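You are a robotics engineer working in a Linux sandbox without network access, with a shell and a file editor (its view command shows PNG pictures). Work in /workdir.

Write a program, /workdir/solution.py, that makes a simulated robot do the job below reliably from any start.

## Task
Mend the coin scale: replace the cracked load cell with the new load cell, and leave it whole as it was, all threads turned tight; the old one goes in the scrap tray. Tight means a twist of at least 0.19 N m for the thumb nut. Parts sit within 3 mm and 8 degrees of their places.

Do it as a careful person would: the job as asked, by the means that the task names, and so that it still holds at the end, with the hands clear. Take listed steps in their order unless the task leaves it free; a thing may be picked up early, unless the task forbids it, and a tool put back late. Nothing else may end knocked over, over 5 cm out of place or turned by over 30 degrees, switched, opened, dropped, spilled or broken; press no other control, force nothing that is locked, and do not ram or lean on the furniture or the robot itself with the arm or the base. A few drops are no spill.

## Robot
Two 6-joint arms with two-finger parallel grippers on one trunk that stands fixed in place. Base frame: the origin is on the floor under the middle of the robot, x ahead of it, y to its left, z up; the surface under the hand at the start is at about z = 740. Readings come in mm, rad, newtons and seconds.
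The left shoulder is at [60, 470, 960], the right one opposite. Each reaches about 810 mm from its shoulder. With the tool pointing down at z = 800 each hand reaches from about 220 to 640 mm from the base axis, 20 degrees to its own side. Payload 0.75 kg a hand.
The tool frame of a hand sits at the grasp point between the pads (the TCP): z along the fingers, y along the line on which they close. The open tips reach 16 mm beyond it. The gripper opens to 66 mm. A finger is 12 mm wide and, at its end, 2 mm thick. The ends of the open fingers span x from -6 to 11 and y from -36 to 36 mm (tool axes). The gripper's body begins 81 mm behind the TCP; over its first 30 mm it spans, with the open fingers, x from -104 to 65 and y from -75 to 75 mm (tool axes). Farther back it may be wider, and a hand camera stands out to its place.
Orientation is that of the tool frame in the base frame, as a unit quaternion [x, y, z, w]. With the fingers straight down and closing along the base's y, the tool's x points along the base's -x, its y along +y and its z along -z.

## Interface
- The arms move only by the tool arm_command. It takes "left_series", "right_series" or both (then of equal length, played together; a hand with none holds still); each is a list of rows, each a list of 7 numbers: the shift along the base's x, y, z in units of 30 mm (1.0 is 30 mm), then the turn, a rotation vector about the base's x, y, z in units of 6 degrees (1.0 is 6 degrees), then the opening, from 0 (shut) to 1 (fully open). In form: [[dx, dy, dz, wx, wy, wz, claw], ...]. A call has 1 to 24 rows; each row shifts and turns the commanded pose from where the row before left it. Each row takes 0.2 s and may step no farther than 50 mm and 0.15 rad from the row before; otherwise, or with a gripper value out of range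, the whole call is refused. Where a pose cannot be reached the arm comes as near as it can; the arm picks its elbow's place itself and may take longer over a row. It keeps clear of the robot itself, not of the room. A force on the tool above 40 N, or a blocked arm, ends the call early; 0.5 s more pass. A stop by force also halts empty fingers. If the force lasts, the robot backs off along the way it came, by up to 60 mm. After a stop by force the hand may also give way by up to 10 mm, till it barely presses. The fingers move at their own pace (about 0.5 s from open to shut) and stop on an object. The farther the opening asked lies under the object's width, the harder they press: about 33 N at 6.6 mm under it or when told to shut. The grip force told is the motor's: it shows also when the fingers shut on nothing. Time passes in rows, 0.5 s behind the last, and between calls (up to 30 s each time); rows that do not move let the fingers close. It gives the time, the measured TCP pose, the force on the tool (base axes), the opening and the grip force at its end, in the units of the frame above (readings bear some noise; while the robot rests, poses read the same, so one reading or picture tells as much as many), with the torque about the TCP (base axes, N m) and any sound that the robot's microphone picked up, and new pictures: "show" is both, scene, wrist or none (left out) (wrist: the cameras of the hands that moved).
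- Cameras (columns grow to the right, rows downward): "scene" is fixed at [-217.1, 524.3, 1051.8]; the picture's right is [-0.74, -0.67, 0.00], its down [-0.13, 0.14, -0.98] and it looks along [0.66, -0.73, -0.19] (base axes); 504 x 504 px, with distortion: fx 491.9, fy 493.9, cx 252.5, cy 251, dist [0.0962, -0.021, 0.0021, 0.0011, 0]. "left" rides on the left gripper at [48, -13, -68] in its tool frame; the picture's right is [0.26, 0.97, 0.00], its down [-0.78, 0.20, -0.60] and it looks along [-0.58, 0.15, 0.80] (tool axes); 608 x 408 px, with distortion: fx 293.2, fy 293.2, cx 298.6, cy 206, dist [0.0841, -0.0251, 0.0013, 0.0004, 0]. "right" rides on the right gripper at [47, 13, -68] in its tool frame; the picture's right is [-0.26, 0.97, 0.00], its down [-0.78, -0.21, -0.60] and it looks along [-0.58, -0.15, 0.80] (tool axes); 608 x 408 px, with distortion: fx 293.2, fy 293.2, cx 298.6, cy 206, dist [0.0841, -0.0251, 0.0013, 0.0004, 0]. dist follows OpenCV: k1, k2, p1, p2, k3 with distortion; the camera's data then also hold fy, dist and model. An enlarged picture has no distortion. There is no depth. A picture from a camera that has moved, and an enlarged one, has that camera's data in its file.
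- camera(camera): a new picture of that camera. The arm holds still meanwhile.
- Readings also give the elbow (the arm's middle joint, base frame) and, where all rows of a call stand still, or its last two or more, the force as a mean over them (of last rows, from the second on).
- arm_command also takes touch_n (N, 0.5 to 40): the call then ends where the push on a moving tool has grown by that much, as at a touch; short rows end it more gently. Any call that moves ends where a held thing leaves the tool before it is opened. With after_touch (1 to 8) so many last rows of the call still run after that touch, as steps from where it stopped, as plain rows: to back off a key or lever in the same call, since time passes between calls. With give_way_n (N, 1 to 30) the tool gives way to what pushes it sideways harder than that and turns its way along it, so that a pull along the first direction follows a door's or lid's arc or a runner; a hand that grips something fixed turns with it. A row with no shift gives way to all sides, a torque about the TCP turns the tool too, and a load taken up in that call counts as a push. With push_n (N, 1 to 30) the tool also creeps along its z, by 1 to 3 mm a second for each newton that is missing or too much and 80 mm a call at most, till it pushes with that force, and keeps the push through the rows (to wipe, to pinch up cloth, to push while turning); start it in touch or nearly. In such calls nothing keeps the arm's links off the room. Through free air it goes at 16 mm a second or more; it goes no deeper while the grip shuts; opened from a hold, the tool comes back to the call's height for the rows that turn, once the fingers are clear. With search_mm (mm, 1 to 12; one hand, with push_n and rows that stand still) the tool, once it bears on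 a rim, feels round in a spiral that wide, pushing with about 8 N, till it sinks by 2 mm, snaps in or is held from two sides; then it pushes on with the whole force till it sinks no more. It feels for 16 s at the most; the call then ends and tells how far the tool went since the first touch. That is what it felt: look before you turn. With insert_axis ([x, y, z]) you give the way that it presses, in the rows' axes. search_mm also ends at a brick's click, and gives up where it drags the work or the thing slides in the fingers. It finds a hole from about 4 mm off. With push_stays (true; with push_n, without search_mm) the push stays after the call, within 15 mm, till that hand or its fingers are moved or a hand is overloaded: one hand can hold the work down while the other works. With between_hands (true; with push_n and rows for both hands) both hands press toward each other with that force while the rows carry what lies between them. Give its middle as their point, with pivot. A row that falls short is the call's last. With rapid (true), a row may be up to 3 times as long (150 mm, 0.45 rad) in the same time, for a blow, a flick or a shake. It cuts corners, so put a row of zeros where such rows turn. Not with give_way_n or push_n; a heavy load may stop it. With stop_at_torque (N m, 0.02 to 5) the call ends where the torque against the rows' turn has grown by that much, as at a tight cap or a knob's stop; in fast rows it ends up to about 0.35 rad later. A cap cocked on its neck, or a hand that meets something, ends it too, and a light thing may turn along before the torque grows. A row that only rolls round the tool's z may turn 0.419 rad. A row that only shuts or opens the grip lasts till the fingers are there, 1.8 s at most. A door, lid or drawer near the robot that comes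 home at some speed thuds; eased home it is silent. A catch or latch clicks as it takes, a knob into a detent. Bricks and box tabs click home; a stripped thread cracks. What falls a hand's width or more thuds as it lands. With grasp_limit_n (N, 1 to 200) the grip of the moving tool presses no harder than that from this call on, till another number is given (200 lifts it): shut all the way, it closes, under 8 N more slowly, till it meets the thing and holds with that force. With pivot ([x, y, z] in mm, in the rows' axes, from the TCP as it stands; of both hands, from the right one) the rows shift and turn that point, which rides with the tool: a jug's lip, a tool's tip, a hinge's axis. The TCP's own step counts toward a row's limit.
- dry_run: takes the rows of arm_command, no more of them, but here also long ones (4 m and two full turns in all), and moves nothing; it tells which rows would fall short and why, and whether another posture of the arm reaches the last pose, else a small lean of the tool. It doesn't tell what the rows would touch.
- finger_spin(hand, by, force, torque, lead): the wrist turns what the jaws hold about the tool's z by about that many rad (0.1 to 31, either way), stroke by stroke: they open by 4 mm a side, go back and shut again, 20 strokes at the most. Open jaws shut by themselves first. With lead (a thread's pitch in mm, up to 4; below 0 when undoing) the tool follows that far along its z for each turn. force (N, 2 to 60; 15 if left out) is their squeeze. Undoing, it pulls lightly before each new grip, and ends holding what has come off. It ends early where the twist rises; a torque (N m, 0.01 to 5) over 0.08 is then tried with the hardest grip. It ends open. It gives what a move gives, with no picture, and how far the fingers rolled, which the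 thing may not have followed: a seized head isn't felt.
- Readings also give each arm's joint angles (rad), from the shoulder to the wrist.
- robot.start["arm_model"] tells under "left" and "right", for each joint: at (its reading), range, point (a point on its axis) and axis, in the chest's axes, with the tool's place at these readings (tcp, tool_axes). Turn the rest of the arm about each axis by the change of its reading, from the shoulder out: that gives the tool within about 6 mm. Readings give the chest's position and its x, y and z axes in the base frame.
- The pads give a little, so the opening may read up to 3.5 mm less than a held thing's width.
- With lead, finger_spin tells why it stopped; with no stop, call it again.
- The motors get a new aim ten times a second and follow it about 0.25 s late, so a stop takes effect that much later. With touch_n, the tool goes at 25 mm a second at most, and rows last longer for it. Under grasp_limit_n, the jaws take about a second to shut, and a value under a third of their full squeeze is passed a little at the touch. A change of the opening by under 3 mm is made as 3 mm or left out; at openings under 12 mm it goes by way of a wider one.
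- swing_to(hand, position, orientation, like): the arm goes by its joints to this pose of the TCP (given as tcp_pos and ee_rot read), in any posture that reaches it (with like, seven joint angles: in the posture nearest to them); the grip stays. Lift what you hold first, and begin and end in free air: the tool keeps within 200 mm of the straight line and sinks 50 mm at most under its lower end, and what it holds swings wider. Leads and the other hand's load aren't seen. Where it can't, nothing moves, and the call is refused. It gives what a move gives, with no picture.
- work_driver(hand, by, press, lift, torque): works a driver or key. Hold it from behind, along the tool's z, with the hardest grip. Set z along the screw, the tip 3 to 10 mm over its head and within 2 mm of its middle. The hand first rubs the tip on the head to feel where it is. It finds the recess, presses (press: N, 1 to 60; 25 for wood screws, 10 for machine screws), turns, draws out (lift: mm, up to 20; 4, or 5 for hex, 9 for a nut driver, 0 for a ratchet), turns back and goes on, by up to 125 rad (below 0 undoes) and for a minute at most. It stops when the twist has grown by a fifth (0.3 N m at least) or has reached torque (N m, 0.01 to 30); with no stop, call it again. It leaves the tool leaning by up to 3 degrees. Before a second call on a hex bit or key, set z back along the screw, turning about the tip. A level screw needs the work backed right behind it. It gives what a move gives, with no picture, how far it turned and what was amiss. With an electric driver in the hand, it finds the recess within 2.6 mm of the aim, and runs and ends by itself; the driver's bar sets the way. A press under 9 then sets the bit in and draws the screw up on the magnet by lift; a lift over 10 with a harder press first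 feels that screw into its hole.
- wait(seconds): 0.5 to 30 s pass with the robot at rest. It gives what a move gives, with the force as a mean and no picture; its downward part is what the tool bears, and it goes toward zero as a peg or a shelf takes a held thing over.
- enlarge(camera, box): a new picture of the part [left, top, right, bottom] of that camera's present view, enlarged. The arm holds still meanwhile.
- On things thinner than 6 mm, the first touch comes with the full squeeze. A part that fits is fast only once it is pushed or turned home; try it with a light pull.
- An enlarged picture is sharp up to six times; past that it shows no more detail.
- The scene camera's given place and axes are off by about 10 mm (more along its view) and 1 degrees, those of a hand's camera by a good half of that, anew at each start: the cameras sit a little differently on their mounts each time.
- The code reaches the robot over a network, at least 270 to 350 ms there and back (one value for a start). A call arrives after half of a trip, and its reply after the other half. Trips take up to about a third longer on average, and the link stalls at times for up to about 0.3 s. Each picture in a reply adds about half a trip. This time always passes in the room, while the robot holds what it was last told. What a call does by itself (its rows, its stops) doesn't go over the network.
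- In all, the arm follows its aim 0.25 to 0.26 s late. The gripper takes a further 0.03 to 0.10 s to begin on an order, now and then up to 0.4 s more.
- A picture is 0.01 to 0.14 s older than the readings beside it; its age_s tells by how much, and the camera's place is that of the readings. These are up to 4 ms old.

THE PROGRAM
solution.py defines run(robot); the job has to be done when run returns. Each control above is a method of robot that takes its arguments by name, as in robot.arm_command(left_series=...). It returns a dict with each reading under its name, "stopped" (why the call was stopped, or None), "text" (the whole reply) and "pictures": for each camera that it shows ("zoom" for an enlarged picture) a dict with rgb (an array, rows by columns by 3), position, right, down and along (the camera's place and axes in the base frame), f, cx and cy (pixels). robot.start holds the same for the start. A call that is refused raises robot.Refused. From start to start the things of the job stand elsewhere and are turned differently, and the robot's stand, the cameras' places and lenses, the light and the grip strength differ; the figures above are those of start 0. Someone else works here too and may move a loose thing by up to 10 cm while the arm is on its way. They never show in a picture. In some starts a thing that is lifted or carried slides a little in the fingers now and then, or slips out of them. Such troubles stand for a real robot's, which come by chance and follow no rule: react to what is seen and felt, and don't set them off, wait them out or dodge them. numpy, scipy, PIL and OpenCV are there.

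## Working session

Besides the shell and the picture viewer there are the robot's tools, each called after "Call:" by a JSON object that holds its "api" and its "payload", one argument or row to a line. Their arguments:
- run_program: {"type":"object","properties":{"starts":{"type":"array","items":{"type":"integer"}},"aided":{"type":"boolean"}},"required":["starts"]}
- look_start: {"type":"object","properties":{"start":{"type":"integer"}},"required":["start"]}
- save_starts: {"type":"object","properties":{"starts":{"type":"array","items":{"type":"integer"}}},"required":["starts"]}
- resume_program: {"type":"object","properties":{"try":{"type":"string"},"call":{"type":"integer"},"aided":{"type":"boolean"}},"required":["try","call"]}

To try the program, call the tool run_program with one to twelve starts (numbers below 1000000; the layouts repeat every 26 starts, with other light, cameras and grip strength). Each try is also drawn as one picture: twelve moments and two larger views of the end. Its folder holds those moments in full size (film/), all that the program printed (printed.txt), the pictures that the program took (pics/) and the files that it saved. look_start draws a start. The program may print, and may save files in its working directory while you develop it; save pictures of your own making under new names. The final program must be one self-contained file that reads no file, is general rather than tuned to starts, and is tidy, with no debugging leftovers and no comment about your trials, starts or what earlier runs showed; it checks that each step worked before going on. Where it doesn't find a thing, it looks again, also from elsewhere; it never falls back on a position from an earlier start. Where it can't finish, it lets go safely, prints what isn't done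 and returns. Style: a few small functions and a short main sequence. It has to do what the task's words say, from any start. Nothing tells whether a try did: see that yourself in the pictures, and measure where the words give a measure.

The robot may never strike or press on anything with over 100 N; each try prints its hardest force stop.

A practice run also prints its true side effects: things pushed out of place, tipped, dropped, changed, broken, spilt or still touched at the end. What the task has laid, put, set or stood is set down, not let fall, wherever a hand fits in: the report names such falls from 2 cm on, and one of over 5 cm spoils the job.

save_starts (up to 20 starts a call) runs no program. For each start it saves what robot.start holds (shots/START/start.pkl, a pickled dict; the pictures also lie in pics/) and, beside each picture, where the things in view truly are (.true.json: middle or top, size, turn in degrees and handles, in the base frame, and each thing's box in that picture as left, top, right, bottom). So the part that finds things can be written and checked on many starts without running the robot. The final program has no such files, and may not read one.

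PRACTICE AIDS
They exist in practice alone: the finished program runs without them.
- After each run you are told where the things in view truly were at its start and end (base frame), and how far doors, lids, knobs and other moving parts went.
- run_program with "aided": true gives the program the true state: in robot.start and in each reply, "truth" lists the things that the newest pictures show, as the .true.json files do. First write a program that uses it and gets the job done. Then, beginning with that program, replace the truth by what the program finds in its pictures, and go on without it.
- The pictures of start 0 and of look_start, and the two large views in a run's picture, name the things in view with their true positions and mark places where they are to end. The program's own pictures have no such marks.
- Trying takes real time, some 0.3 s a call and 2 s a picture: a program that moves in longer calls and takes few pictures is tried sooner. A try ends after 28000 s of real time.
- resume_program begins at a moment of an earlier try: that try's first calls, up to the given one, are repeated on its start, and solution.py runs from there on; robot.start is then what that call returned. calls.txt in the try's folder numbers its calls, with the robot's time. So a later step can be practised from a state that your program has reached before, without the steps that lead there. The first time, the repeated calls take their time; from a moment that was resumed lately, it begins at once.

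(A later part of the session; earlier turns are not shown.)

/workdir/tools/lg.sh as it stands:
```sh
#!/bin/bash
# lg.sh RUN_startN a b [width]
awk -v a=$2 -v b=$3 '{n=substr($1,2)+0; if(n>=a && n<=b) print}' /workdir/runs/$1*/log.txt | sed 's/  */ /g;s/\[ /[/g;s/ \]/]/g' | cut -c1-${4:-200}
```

```bash
cd /workdir && tools/lg.sh 027_start69 599 617 200; tools/lg.sh 027_start69 808 816 200
```

```text
[599 1327s] move right 24 to [-116.58 -102.29 52.41] err [0.61 -0.22 1.08 -0.2 0.13 -0.06] bend 1.68 F [-0.3 0.2 1.8] M [0.07 -0.04 0.05] w 44.0 
[600 1327s] scale right share 0.85 miss [-1.76 -2.13 -2.72 -0.39 -0.29 0.05] sd [1.33 1.04 1.61 0.98 1.67 0.72] 
[600 1327s] spot scoop carrier True share 0.73 n 235 moved [0.5 0.67 0.28 0.45 -0.33 -0.05] at [-115.4 -101.7 -0.31 0.45 -0.33 -0.13]
[601 1329s] move right 2 to [-115.52 -101.75 42.07] err [-1.11 -0.52 -0.29 -0.32 0.26 0.33] bend 1.67 F [-3.4 -3.5 1.1] M [-0.08 -0.01 -0.01] w 44.0 
[602 1329s] scale right share 0.85 miss [0.96 0.39 0.1 0. -0.36 0.06] sd [0.86 0.91 1.52 0.91 1.46 0.63] 
[602 1329s] spot scoop carrier True share 0.75 n 235 moved [0.31 -0.52 -0.58 0.17 0.04 -0.13] at [-115.16 -102.27 -0.89 0.17 0.04 -0.26]
[603 1331s] move right 3 to [-115.11 -102.21 21.15] err [-0.08 -0.6 0.06 -0.13 0.25 -0.2] bend 1.68 F [-2.5 -3.8 1.5] M [-0.04 0.05 0.03] w 44.0 
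[604 1333s] open right 0 -> 29.4 32.9 F [0.3 2.1 1.8] M [-0.2 0.13 -0.05] at [-114.52 -101.95 20.4]
[605 1335s] move right 6 to [-114.49 -101.84 43.22] err [-0.32 -0.78 -1.73 -0.25 0.13 0.] bend 1.67 F [0. 0.1 -4.1] M [0.03 -0.07 0.] w 29.4 
[606 1335s] scale right share 0.85 miss [-0.52 -0.28 -0.3 -0.12 -0.3 0.08] sd [0.84 0.87 1.41 0.88 1.43 0.64] 
[606 1335s] spot scoop carrier held True share 0.72 n 221 moved [0.96 -0.15 0.23 -0.99 -0. -0.49] at [-115.06 -102.34 19.9 -0.09 -0.72 0.05]
[607 1340s] move right 12 to [0.58 -24.97 96.76] err [-2.47 0.76 -0.7 0.14 -0.03 0.35] bend 0.88 F [-6.6 -6.3 0.2] M [0.05 -0.03 0.01] w 29.4 
[608 1340s] scale right share 0.83 miss [0.76 0.52 0.34 -0.23 0.08 0.16] sd [0.33 0.42 0.35 0.41 0.19 0.22] 
[608 1340s] spot scoop carrier held True share 0.62 n 227 moved [1.48 -0.12 -1.01 -0.96 -4.45 -0.61] at [-1.31 -23.43 75.86 -4.31 0.02 0.62]
[608 1340s] spot new load cell True share 0.76 n 70 moved [-0.19 -0.11 -0.06 0.05 0.66 0.33] at [-0.17 26.9 27.94 0.05 0.66 0.26]
[609 1342s] move right 5 to [-0.46 -27.45 83.02] err [0.61 -0.61 0.97 -0.01 0.14 0.06] bend 0.98 F [-6.3 -5.6 0.3] M [-0.06 0.08 -0.02] w 29.4 
[610 1342s] scale right share 0.84 miss [-0.43 0.36 -0.05 -0.13 -0.05 0.25] sd [0.27 0.29 0.3 0.32 0.17 0.2] 
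[610 1342s] spot scoop carrier held True share 0.62 n 227 moved [-0.07 -0.07 0.21 -0.82 -0.54 -0.39] at [-0.47 -26.07 63.3 -0.58 0.23 0.22]
[611 1342s] scale right share 0.83 miss [0.17 0.16 0.05 -0.03 -0.02 0.08] sd [0.27 0.29 0.3 0.32 0.17 0.2] 
[611 1342s] spot scoop carrier held True share 0.64 n 226 moved [-0.03 -0.11 0.04 -0.94 -0.02 -0.43] at [-0.38 -26.04 63.28 -0.62 0.1 0.29]
[611 1342s] OVER scoop carrier depth 8.7 [-0.45 -1.04 13.28 -0.62 0.09 0.03]
[612 1346s] move right 4 to [-0.21 -27.74 74.34] err [0.85 1.13 0.66 0.22 -0.23 -0.02] bend 0.98 F [-1.3 -0.9 1.2] M [-0.06 0.04 0.] w 29.4 
[613 1346s] scale right share 0.86 miss [-0.21 -0.11 0.15 -0.06 0.04 0.03] sd [0.24 0.23 0.26 0.28 0.15 0.18] 
[613 1346s] spot scoop carrier held True share 0.68 n 223 moved [-0.08 -0.15 0.25 -1.06 1.17 -0.61] at [0.26 -24.69 54.23 0.54 0.01 0.4]
[613 1346s] OVER scoop carrier depth 8.7 [0.19 0.31 4.23 0.54 0.02 0.14]
[614 1348s] move right 3 to [0.45 -26.75 67.87] err [0.2 0.28 4.45 0.11 -0.21 0.03] bend 0.98 F [-2. -0.4 11.5] M [-0.26 0.08 -0.04] w 29.4 
[615 1348s] scale right share 0.86 miss [-0.27 -0.25 0.15 -0.01 0.02 -0.01] sd [0.23 0.21 0.25 0.27 0.15 0.18] 
[615 1348s] spot scoop carrier held True share 0.70 n 227 moved [0.3 0.26 -1.25 -0.87 -0.28 -1.38] at [0.67 -24.49 52.81 0.38 -0.04 1.21]
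[615 1348s] OVER scoop carrier depth 8.7 [0.6 0.51 2.81 0.39 -0.04 0.94]
[616 1351s] move right 3 to [0.42 -26.68 66.62] err [-0.02 -0.04 5.84 0.03 -0.01 -0.06] bend 0.98 F [-4.4 -3.1 11.5] M [-0.28 0.06 -0.04] w 29.4 
[617 1351s] scale right share 0.85 miss [-0.04 0.03 -0.05 -0.03 -0.03 0.05] sd [0.23 0.21 0.26 0.27 0.15 0.18] 
[617 1351s] spot scoop carrier held True share 0.69 n 227 moved [0.04 0.28 -0.01 -1.01 -0.17 -1.45] at [0.67 -24.54 52.81 0.24 -0.2 1.23]
[617 1351s] OVER scoop carrier depth 8.7 [0.6 0.46 2.81 0.24 -0.2 0.97]
[808 1660s] scale right share 0.86 miss [-0.23 -0.22 -0.16 -0.12 0.03 0.03] sd [0.25 0.26 0.28 0.3 0.16 0.19] 
[808 1660s] spot scoop carrier held True share 0.62 n 230 moved [-0.04 -0.1 0.12 -0.9 0.11 -0.31] at [0.48 -24.61 59.97 0.03 -0.29 0.17]
[808 1660s] OVER scoop carrier depth 8.7 [0.75 0.39 9.97 0.03 -0.29 0.03]
[809 1666s] move right 16 to [-0.48 -27.41 73.47] err [-0.33 1.45 -1.19 -0.05 0.06 0.02] bend 0.97 F [-3.4 -3.3 1.1] M [0. -0.08 -0.02] w 29.4 
[810 1666s] scale right share 0.86 miss [0.27 -0.09 0.02 -0. -0.01 -0.03] sd [0.22 0.21 0.25 0.26 0.15 0.17] 
[810 1666s] spot scoop carrier held True share 0.70 n 225 moved [-0.05 -0.15 0.12 -1. 0.84 -0.44] at [-0.77 -24.96 52.19 0.18 0.11 0.36]
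[810 1666s] OVER scoop carrier depth 8.7 [-0.5 0.04 2.19 0.18 0.11 0.21]
[811 1668s] move right 2 to [-0.57 -26.04 67.09] err [0.31 0.12 4.47 0.17 0.09 0.25] bend 0.97 F [-3.7 -3.3 8.] M [-0.23 0.04 -0.08] w 29.4 
[812 1668s] scale right share 0.86 miss [-0.2 -0.09 0.21 -0.04 -0.08 0.05] sd [0.22 0.21 0.25 0.26 0.15 0.18] 
[812 1668s] spot scoop carrier held True share 0.70 n 228 moved [0.04 -0.12 -0.27 -1. -0.01 -0.52] at [-0.59 -24.86 51.89 0.34 0.18 0.71]
[812 1668s] OVER scoop carrier depth 8.7 [-0.32 0.14 1.89 0.33 0.18 0.56]
[813 1671s] move right 3 to [0.32 -26. 103.06] err [0.07 0.3 -1.47 0.21 0.03 0.19] bend 0.94 F [-0.4 0.7 -2.9] M [0.06 -0.05 0.07] w 42.4 {'opening': np.int64(42)} 
[814 1671s] scale right share 0.84 miss [0.02 0.35 -0. 0.19 -0.06 0.05] sd [0.33 0.33 0.29 0.22 0.19 0.2] 
[814 1671s] spot scoop carrier True share 0.76 n 249 moved [-0.6 0.16 -0.21 0.05 0.08 0.03] at [-0.88 -24.83 49.79 0.05 0.08 0.18]
[814 1671s] === snapshot s12
[814 1671s] DONE 12 refit scoop carrier
[814 1671s] ROUTE coin scoop right tilts 0 0 up [-0. 0. 1.] [0. 0. 1.] grip at [-0. -20. 29.9] x [-0. -1. -0.] from [3.7 -185.5 -0.48 0.84 0.18 -0.03] to [-0.88 -25. 61.9 0. 0. 0.18] whole
[816 1678s] move right 25 to [4.06 -206.24 60.43] err [0.41 0.33 0.08 0.02 -0.1 0.1] bend 1.49 F [0.6 1. 1.9] M [0. 0.06 -0.06] w 65.9 
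```

```bash
cd /workdir && cat tools/show.py | head -40
```

```text
"""show.py run [calls...] : overlays of the fits"""
import sys,glob,pickle,cv2,numpy as np,os
d=sorted(glob.glob(f'/workdir/runs/{sys.argv[1]}*'))[0];L=pickle.load(open(d+'/log.pkl','rb'))
K=float(os.environ.get('K',1));N=int(os.environ.get('N',3));OFF=int(os.environ.get('OFF',0));RAW=os.environ.get('RAW')
shots=[e['call'] for e in L if e['kind']=='shot'];fs=sorted([f for f in glob.glob(d+'/pics/*.png') if not os.path.basename(f).startswith('000_')],key=lambda f:int(os.path.basename(f).split('_')[0]))
files=dict(zip(shots,fs[len(fs)-len(shots):]))
calls=[]
for a in sys.argv[2:]:
    if '-' in a: x,y=map(int,a.split('-'));calls+=[c for c in sorted(files) if x<=c<=y]
    else: calls.append(int(a))
ims=[]
for c in calls:
    im=cv2.imread(files[c]);im=((im/255.)**0.8*255).astype(np.uint8);im=cv2.resize(im,None,fx=K,fy=K,interpolation=cv2.INTER_CUBIC);t=str(c)
    for i,e in enumerate([e for e in L if e['kind']=='fit' and e['call']==c]):
        t+=' %.2f'%e['share']
        if not RAW:
          for p in (e['px']+0.5)*K-0.5: cv2.circle(im,tuple(np.round(p*16).astype(int)),10,[(0,0,255),(255,0,255),(0,255,255),(255,255,0)][i%4],-1,cv2.LINE_AA,4)
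    cv2.putText(im,t,(5,20),0,0.6,(0,0,0),4);cv2.putText(im,t,(5,20),0,0.6,(0,255,255),1)
    if os.environ.get('CROP'):
        x0,y0,x1,y1=[int(int(v)*K) for v in os.environ['CROP'].split(',')];im=np.ascontiguousarray(im[y0:y1,x0:x1]);cv2.putText(im,t,(5,20),0,0.6,(0,0,0),4);cv2.putText(im,t,(5,20),0,0.6,(0,255,255),1)
    ims.append(im)
H=max(i.shape[0] for i in ims);W=max(i.shape[1] for i in ims);ims=[cv2.copyMakeBorder(i,0,H-i.shape[0],0,W-i.shape[1],0) for i in ims]
while len(ims)%N: ims.append(ims[0]*0)
cv2.imwrite('/workdir/tmp/a.png',np.vstack([np.hstack(ims[i:i+N]) for i in range(0,len(ims),N)]))
```

```bash
cd /workdir && K=2.5 N=2 CROP=150,40,450,330 python3 tools/show.py 027_start69 606 608 615 812
```

```text
(no output)
```

View /workdir/tmp/a.png

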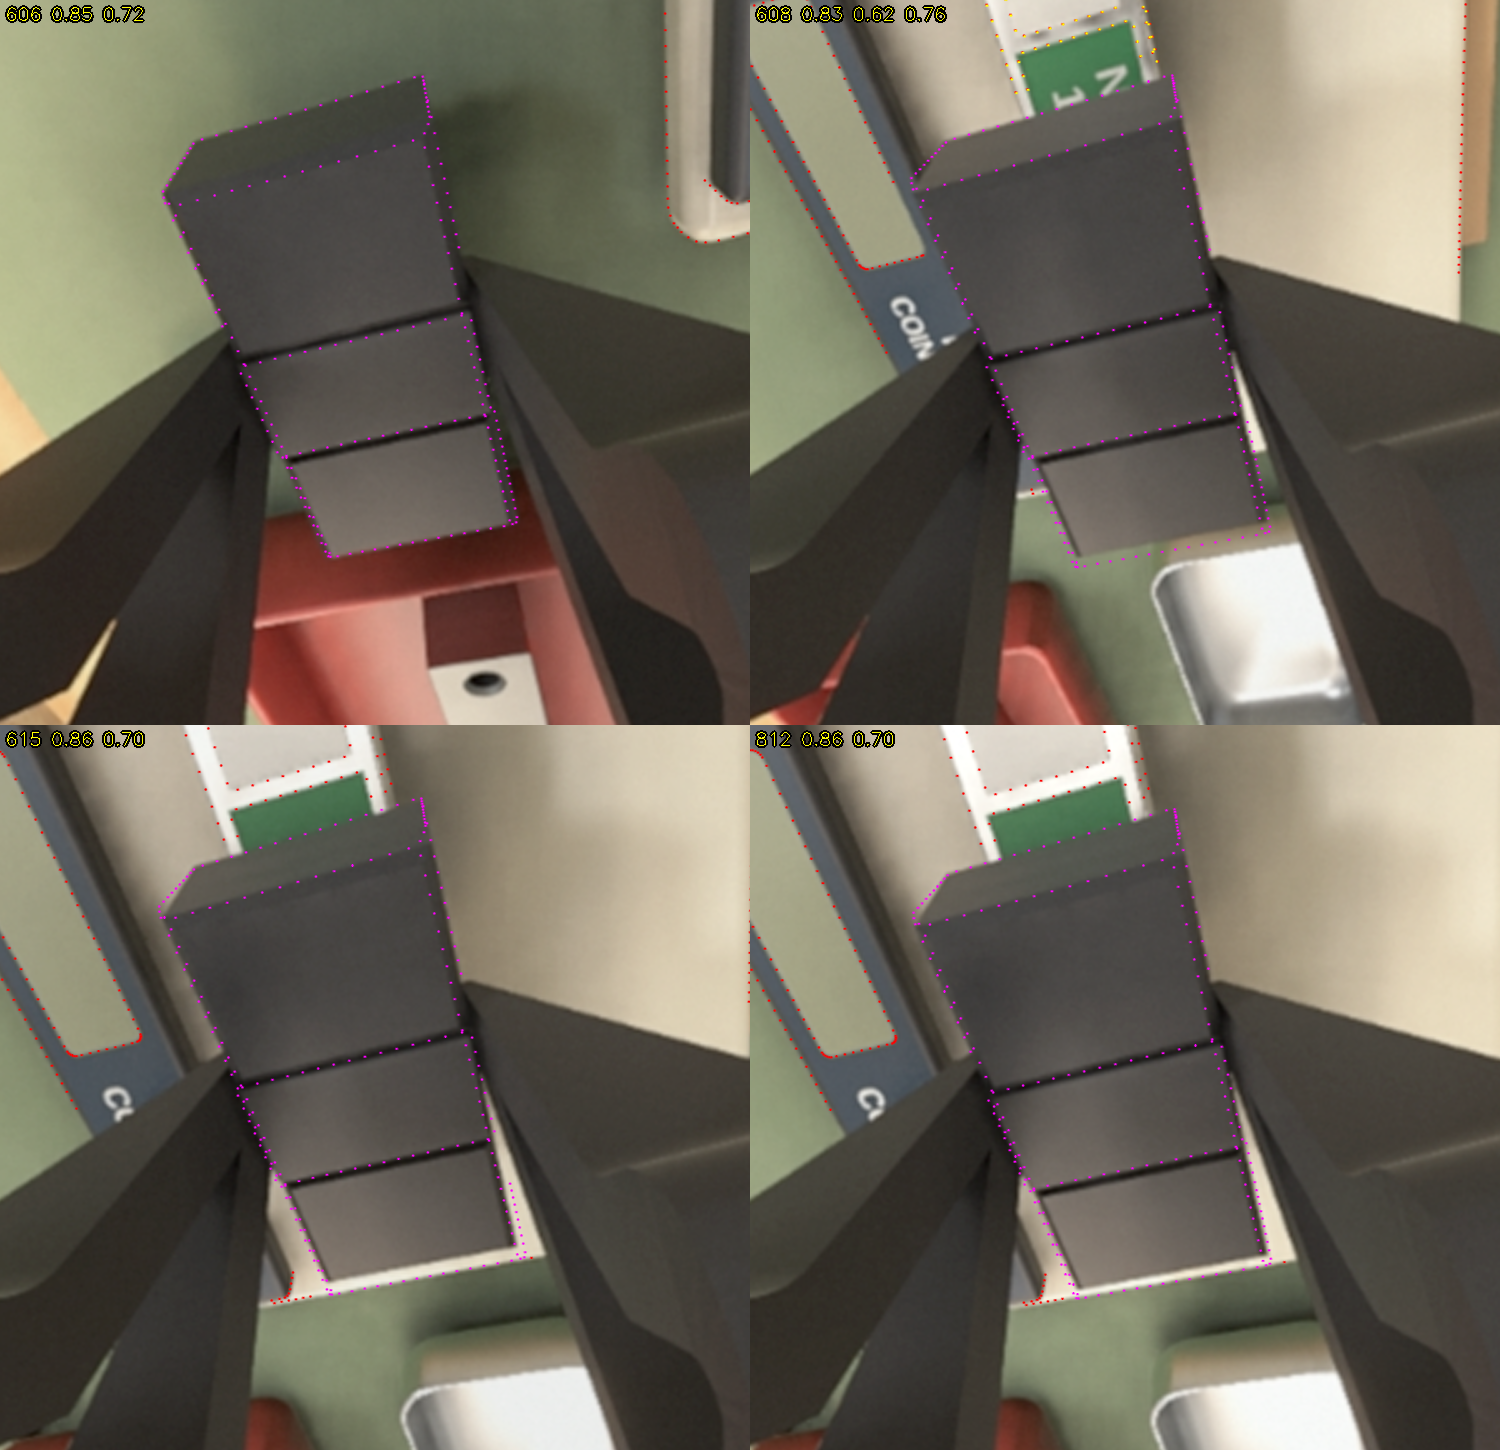

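```bash
cd /workdir && cat src/30_photo.py
```

```text
# ---------------------------------------------------------------- finding a known shape in a picture

FAINT, PAD, WIDE = 0.015, 90, (8, 6, 4, 3, 2, 2, 1.4, 1, 1)
# Tests on the logs of green over red, of green over blue, and of the brightness over the board's.
COLOURS = {'board': lambda a, b, c: np.hypot(a - 0.08, b - 0.27) < 0.11,
           'green': lambda a, b, c: (a > 0.25) & (b > 0.08),
           'blue': lambda a, b, c: (a > 0.15) & (b < -0.12) & (c > -0.9),
           'brass': lambda a, b, c: (b > 0.52) & (a < -0.05),
           'red': lambda a, b, c: (a < -0.35) & (b < 0.25),
           'grey': lambda a, b, c: np.hypot(a + 0.03, b - 0.04) < 0.09}


class Photo:
    """A picture; poses here are in the camera's axes (right, down, along)."""

    def __init__(self, picture):
        self.rgb = np.asarray(picture['rgb'])
        self.size = np.array(self.rgb.shape[1::-1])
        self.focus = np.array([picture['f'], picture.get('fy', picture['f'])])
        self.middle = np.array([picture['cx'], picture['cy']])
        self.dist = np.array(picture.get('dist', np.zeros(5)), float)
        self.told = np.eye(4)
        self.told[:3] = np.column_stack([picture[k] for k in ('right', 'down', 'along', 'position')])
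        self.told[:3, :3] = Rotation.from_matrix(self.told[:3, :3]).as_matrix()
        self.smooth = cv2.GaussianBlur(self.rgb.astype(np.float32), (0, 0), 0.8)
        level = cv2.GaussianBlur(self.smooth, (0, 0), 6) + 30
        gx, gy = (cv2.Sobel(self.smooth, cv2.CV_32F, *d, scale=1 / 8) / level for d in ((1, 0), (0, 1)))
        self.slopes = np.dstack([(gx * gx).mean(2), (gx * gy).mean(2), (gy * gy).mean(2)])
        red, green, blue = np.moveaxis(np.log(self.smooth + 12), 2, 0)
        self.tint, self.maps = np.dstack([green - red, green - blue, green]), {}
        board = np.hypot(green - red - 0.08, green - blue - 0.27) < 0.16
        self.tint -= np.median(self.tint[board], 0) - [0.08, 0.27, 0] if board.sum() > 5000 else [0, 0, 4.9]

    def colour(self, name):
        return COLOURS[name](*np.moveaxis(self.tint, 2, 0))

    def cover(self, blockers):
        """The pixels that these (shape, pose, margin) cover."""
        mask = np.zeros(self.rgb.shape[:2], np.uint8)
        for points in (carry(T, corners) for shape, T, _ in blockers for corners in shape.corners):
            if points[:, 2].min() > 2:
                cv2.fillConvexPoly(mask, cv2.convexHull(self.project(points).astype(np.int32)), 1)
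        return cv2.dilate(mask, np.ones((9, 9), np.uint8)) > 0

    def project(self, points):
        xy = points[:, :2] / points[:, 2:].clip(1)
        r2 = (xy ** 2).sum(1, keepdims=True).clip(None, 2)
        k1, k2, p1, p2 = self.dist[:4]
        xy = xy * (1 + k1 * r2 + k2 * r2 ** 2 + 2 * (xy @ [p2, p1]).clip(-1, 1)[:, None]) + r2 * [p2, p1]
        return xy * self.focus + self.middle

    def rays(self, pixels):
        K = np.array([[self.focus[0], 0, self.middle[0]], [0, self.focus[1], self.middle[1]], [0, 0, 1]])
        xy = cv2.undistortPoints(np.array(pixels, float).reshape(-1, 1, 2), K, self.dist).reshape(-1, 2)
        return np.c_[xy, np.ones(len(xy))]

    def ground(self, view):
        """Where the ray of each pixel meets the board."""
        camera = inv(view)
        rays = self.rays(np.indices(self.size).T) @ camera[:3, :3].T
        return (camera[:2, 3] - camera[2, 3] * rays[:, :2] / rays[:, 2:].clip(None, -0.01)).reshape(*self.size[::-1], 2)

    def inside(self, pixels, border=3):
        return ((pixels > border) & (pixels < self.size - 1 - border)).all(-1)

    @staticmethod
    def edginess(slopes, nx, ny):
        """The tone's slope across the direction (nx, ny), less that along it."""
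        xx, xy, yy = np.moveaxis(slopes, -1, 0)
        across = (xx * nx * nx + 2 * xy * nx * ny + yy * ny * ny).clip(0)
        return (np.sqrt(across) - 1.5 * np.sqrt((xx + yy - across).clip(0))).clip(0)

    def profile(self, pixels, normals, offsets):
        grid = (pixels[:, None] + normals[:, None] * offsets[:, None]).astype(np.float32)
        slopes = cv2.remap(self.slopes, grid[..., 0], grid[..., 1], cv2.INTER_CUBIC)
        return self.edginess(slopes, normals[:, :1], normals[:, 1:])

    def edge_maps(self, blur):
        """How near each pixel is to an edge, for twelve directions of the edge."""
        if blur not in self.maps:
            maps = []
            for a in np.arange(12) * np.pi / 12:
                e = self.edginess(self.slopes, np.cos(a), np.sin(a)).astype(np.float32) ** 2
                e = cv2.dilate(e / (e + FAINT ** 2), np.ones((3, 3)))
                maps.append(cv2.GaussianBlur(e, (0, 0), blur) - 0.6 * cv2.GaussianBlur(e, (0, 0), 3 * blur + 2))
            self.maps[blur] = np.pad(np.array(maps), ((0, 0), (PAD, PAD), (PAD, PAD)))
        return self.maps[blur]

    def outline(self, shape, T, blockers=()):
        """The shape's visible edge points, with their pixels, normals and weights."""
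        index = shape.seen_from(inv(T)[:3, 3])
        points = carry(T, shape.points[index])
        pixels = self.project(points)
        keep = self.inside(pixels)
        keep[keep] = ~hidden(points[keep], blockers)
        index, pixels = index[keep], pixels[keep]
        along = 10 * (self.project(carry(T, shape.points[index] + 0.1 * shape.steps[index])) - pixels)
        length = norm(along, axis=1) + 1e-9
        return shape.points[index], pixels, along[:, ::-1] * [1, -1] / length[:, None], (length / 4).clip(None, 1.5)


def scan(photo, shape, T, blockers, reach, blur=2):
    """Slide the shape's outline over the picture; gives the best score and that shift in pixels."""
    _, pixels, normals, weights = photo.outline(shape, T, blockers)
    if len(pixels) < 12:
        return 0, np.zeros(2)
    maps, reach = photo.edge_maps(blur), int(min(reach, PAD - 2)) // 2 * 2
    bins = np.round(np.arctan2(normals[:, 1], normals[:, 0]) * 12 / np.pi).astype(int) % 12
    total = np.zeros((reach + 1, reach + 1), np.float32)
    for (u, v), b, w in zip(np.round(pixels).astype(int) + PAD, bins, weights.astype(np.float32)):
        total += w * maps[b, v - reach:v + reach + 1:2, u - reach:u + reach + 1:2]
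    v, u = np.unravel_index(total.argmax(), total.shape)
    return total.max() / (weights.sum() + 10), np.array([u, v]) * 2.0 - reach


def edge_pull(photo, T, outline, width):
    """Normal equations that draw the outline onto the edges within about width pixels of it."""
    points, pixels, normals, weights = outline
    offsets = np.arange(-np.ceil(2.5 * width + 1), np.ceil(2.5 * width + 1) + 0.1, 0.5)
    e = photo.profile(pixels, normals, offsets)
    before, here, after = e[:, :-2], e[:, 1:-1], e[:, 2:]
    where = offsets[1:-1] + 0.25 * (after - before) / (2 * here - before - after).clip(1e-6)
    likely = ((here > before) & (here >= after)) * here ** 2 / (here ** 2 + FAINT ** 2)
    likely = likely * np.sqrt(here / (here + 4 * FAINT)) * np.exp(-0.5 * (where / width).clip(-9, 9) ** 2)
    total = likely.sum(1)
    miss = (likely * where.clip(-99, 99)).sum(1) / (total + 1e-9)
    w = weights * total / (total + 0.1) / width ** 2
    moves = [T @ pose(d[:3], d[3:]) for d in 0.01 * np.eye(6)]
    J = np.column_stack([((photo.project(carry(M, points)) - pixels) * normals).sum(1) * 100 for M in moves])
    support = (weights * (total / (total + 0.1))).sum()
    return J.T @ (J * w[:, None]), J.T @ (w * miss), support / (weights.sum() + 5)


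def settle(views, T, guess, spread, widths=(4, 3, 2, 2, 1.4, 1.4, 1, 1, 0.8, 0.8)):
    """Fit one pose to views (photo, shape, blockers, to the camera's axes), held near guess by spread (own axes).

    Gives the pose, the share of the outline that found an edge, and the pose's covariance."""
    prior = np.diag(1 / np.square(spread, dtype=float))
    outlines = None
    for k, width in enumerate(widths):
        if k % 3 == 0:
            outlines = [photo.outline(shape, V @ T, blockers) for photo, shape, blockers, V in views]
        H, g, shares = prior.copy(), prior @ six(inv(T) @ guess), [0]
        for (photo, _, _, V), (points, _, normals, weights) in zip(views, outlines):
            if len(points) > 5:
                outline = points, photo.project(carry(V @ T, points)), normals, weights
                h, pull, share = edge_pull(photo, V @ T, outline, width)
                H, g, shares = H + h, g + pull, shares + [share]
        step = np.linalg.solve(H, g)
        T = T @ pose(step[:3], step[3:])
    return T, sum(shares) / len(views), inv(H)


def find(photo, shape, guess, blockers, spread, reach=0):
    """Fit a shape near its guessed pose, also after sliding it by up to reach pixels."""
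    starts = [guess]
    if reach > 4:
        depth = carry(guess, shape.points)[:, 2].mean()
        starts.append(pose(np.r_[scan(photo, shape, guess, blockers, reach)[1] * depth / photo.focus, 0]) @ guess)
    return max((settle([(photo, shape, blockers, SAME)], T, guess, spread) for T in starts), key=lambda fit: fit[1])


def blobs(mask, near, count):
    """The middles of the mask's patches, large ones in parts, from the pixel near outward."""
    mask = cv2.morphologyEx(mask.astype(np.uint8), cv2.MORPH_OPEN, np.ones((3, 3), np.uint8))
    labels = cv2.connectedComponents(cv2.dilate(mask, np.ones((9, 9), np.uint8)))[1]
    pixels, middles = np.argwhere(mask)[:, ::-1], []
    while len(pixels) and len(middles) < count:
        u, v = pixels[norm(pixels - near, axis=1).argmin()]
        patch = (norm(pixels - (u, v), axis=1) < 90) & (labels[pixels[:, 1], pixels[:, 0]] == labels[v, u])
        middles += [pixels[patch].mean(0)] * int(patch.sum() > 30)
        pixels = pixels[~patch]
    return middles


def hidden(points, blockers):
    """Which points, in the camera's axes, lie behind one of the blockers (shape, pose, margin)."""
    behind = points[:, 2] < 20
    for shape, T, margin in blockers:
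        behind |= shape.hides(inv(T)[:3, 3], carry(inv(T), points), margin)
    return behind


def hunt(photo, view, shape, anchor, pixels, blockers, spread, rests=(SAME,)):
    """Fits of a shape whose point anchor shows near one of the pixels, in one of its rests and with any yaw.

    The first of the blockers are the fingers; on the others it may lie."""
    camera, tries, heights = inv(view), [], np.arange(64, -1, -4)
    for pixel, rest in product(pixels, rests):
        ray, point, scores = photo.rays([pixel])[0], carry(rest, anchor), []
        slope = camera[2, :3] @ ray
        if slope > -0.3:
            continue
        floor = (heights * hidden(np.outer((heights - camera[2, 3]) / slope, ray), blockers[1:])).max()
        depth = (floor + point[2] - camera[2, 3]) / slope
        for yaw in range(0, 360, 9):
            T = view @ at(*carry(camera, depth * ray), yaw) @ pose(-point) @ rest
            score, shift = scan(photo, shape, T, blockers[:1], 26, 3)
            scores.append((score, pose(np.r_[shift * depth / photo.focus, 0]) @ T))
        tries += sorted(scores, key=lambda t: -t[0])[:3]
    best = [T for _, T in sorted(tries, key=lambda t: -t[0])[:5 + len(rests)]]
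    return sorted((settle([(photo, shape, blockers, SAME)], T, T, spread, WIDE) for T in best), key=lambda fit: -fit[1])
```

```bash
cd /workdir && cat tools/runlib.py; sed -n 1,60p tools/dev.py; ls tmp/*.py | tr '\n' ' '
```

```text
exec(open('/workdir/tools/dev.py').read())
def loadrun(r):
    d=sorted(glob.glob(f'/workdir/runs/{r}*'))[0];L=pickle.load(open(d+'/log.pkl','rb'))
    shots=[e['call'] for e in L if e['kind']=='shot'];fs=sorted([f for f in glob.glob(d+'/pics/*.png') if not os.path.basename(f).startswith('000_')],key=lambda f:int(os.path.basename(f).split('_')[0]))
    files=dict(zip(shots,fs[len(fs)-len(shots):]))
    looks={e['call']:e for e in L if e['kind']=='look'}
    return L,files,looks
def pic(files,c): return loadpic(files[c][:-4])
import sys,glob,pickle,json,os
_src=''.join(open(f).read()+'\n\n' for f in sorted(glob.glob('/workdir/src/*.py')))
exec(compile(_src,'srcall','exec'))
np.set_printoptions(suppress=True,precision=2,linewidth=200)
def draw(photo,items,k=2,gamma=0.8,crop=None):
    im=((photo.rgb[...,::-1]/255.)**gamma*255).astype(np.uint8)
    im=cv2.resize(im,None,fx=k,fy=k,interpolation=cv2.INTER_CUBIC)
    cols=[(0,0,255),(0,255,255),(255,0,255),(255,255,0),(0,255,0),(255,128,0),(255,255,255)]
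    for i,it in enumerate(items):
        shape,T=it[:2];bl=it[2] if len(it)>2 else ()
        _,px,n,w=photo.outline(shape,T,bl)
        for p in (px+0.5)*k-0.5: cv2.circle(im,tuple(np.round(p*16).astype(int)),12,cols[i%7],-1,cv2.LINE_AA,4)
    if crop: im=im[crop[1]*k:crop[3]*k,crop[0]*k:crop[2]*k]
    return im
def tile(ims,n,out='/workdir/tmp/a.png'):
    H=max(i.shape[0] for i in ims); W=max(i.shape[1] for i in ims)
    ims=[cv2.copyMakeBorder(i,0,H-i.shape[0],0,W-i.shape[1],0) for i in ims]
    while len(ims)%n: ims.append(ims[0]*0)
    cv2.imwrite(out,np.vstack([np.hstack(ims[i:i+n]) for i in range(0,len(ims),n)]))
def label(im,t):
    im=np.ascontiguousarray(im);cv2.putText(im,str(t),(5,20),0,0.6,(0,0,0),4);cv2.putText(im,str(t),(5,20),0,0.6,(0,255,255),1);return im
def rectify(photo,T,o,ex,ey,rx,ry,k=8,grid=10,gamma=0.8):
    """plane o+a*ex+b*ey of the frame T (->camera)"""
    a=np.arange(rx[0],rx[1],1/k);b=np.arange(ry[1],ry[0],-1/k)
    A,B=np.meshgrid(a,b);P=np.array(o)+A.reshape(-1,1)*ex+B.reshape(-1,1)*ey
    uv=photo.project(carry(T,P)).astype(np.float32).reshape(*A.shape,2)
    im=cv2.remap(((photo.rgb[...,::-1]/255.)**gamma*255).astype(np.uint8),uv[...,0],uv[...,1],cv2.INTER_CUBIC)
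    ov=im.copy()
    for g in np.arange(np.ceil(rx[0]/grid)*grid,rx[1],grid):
        u=int(round((g-rx[0])*k));cv2.line(ov,(u,0),(u,im.shape[0]),(0,0,255),1);cv2.putText(im,'%g'%g,(u+2,12),0,0.4,(0,255,255),1);cv2.putText(ov,'%g'%g,(u+2,12),0,0.4,(0,255,255),1)
    for g in np.arange(np.ceil(ry[0]/grid)*grid,ry[1],grid):
        v=int(round((ry[1]-g)*k));cv2.line(ov,(0,v),(im.shape[1],v),(0,0,255),1);cv2.putText(im,'%g'%g,(2,v-2),0,0.4,(0,255,255),1);cv2.putText(ov,'%g'%g,(2,v-2),0,0.4,(0,255,255),1)
    return cv2.addWeighted(im,0.6,ov,0.4,0)
def TT(p,R):
    T=np.eye(4);T[:3,:3]=R;T[:3,3]=p;return T
def merge(items):
    class S(Shape):
        def __init__(s): pass
    m=S();m.planes=[];m.corners=[]
    m.points=np.vstack([carry(T,s.points) for s,T in items]);m.steps=np.vstack([s.steps@T[:3,:3].T for s,T in items]);m.normals=np.vstack([s.normals@T[:3,:3].T for s,T in items]);m.sharp=np.concatenate([s.sharp for s,T in items])
    for s,T in items: m.planes+=[p@inv(T) for p in s.planes]
    return m
def lock(ph,shape,T0,c=(0,50,60),bl=(),spread=[20,20,20,5,5,5],reach=70):
    best=None;c=carry(T0,[c])[0]
    for dz in (-15,0,15):
      for rz in (-4,0,4):
        T=pose(c/norm(c)*dz+c,(0,0,rz))@pose(-c)@T0;sc,sh=scan(ph,shape,T,bl,reach,3)
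        T=pose(np.r_[sh*c[2]/ph.focus[0],0])@T
        r=settle([(ph,shape,bl,SAME)],T,T0,spread,widths=(8,6,4,3,2,2,1.4,1,1))
        if best is None or r[1]>best[1]: best=r
    return best
X,Y,Z=np.eye(3)
from scipy.spatial import cKDTree
def match(photo,shape,T,bl,width):
    points,pixels,normals,weights=photo.outline(shape,T,bl)
    offsets=np.arange(-np.ceil(2.5*width+1),np.ceil(2.5*width+1)+0.1,0.5)
    e=photo.profile(pixels,normals,offsets)
    before,here,after=e[:,:-2],e[:,1:-1],e[:,2:]
    where=offsets[1:-1]+0.25*(after-before)/(2*here-before-after).clip(1e-6)
    likely=((here>before)&(here>=after))*here**2/(here**2+FAINT**2)
tmp/a1.py tmp/a2.py tmp/a3.py tmp/a4.py tmp/a5.py tmp/a6.py tmp/b1.py tmp/b2.py tmp/b3.py tmp/b4.py tmp/b5.py tmp/b6.py tmp/b7.py tmp/b8.py tmp/bb.py tmp/c1.py tmp/c2.py tmp/c3.py tmp/col.py tmp/dbg.py tmp/ed.py tmp/ed1.py tmp/ed2.py tmp/ed3.py tmp/ed4.py tmp/ed5.py tmp/ed6.py tmp/ed7.py tmp/er.py tmp/est.py tmp/est2.py tmp/fake2.py tmp/ff.py tmp/h1.py tmp/j.py tmp/j2.py tmp/j3.py tmp/lab.py tmp/m.py tmp/m1.py tmp/m2.py tmp/m3.py tmp/m4.py tmp/m5.py tmp/m6.py tmp/m7.py tmp/nutchk.py tmp/nutfit.py tmp/nutfit2.py tmp/o1.py tmp/p1.py tmp/s1.py tmp/t.py tmp/t1.py tmp/tray.py tmp/v.py tmp/v1.py tmp/vp.py tmp/z1.py tmp/z2.py tmp/z3.py tmp/z4.py 
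```

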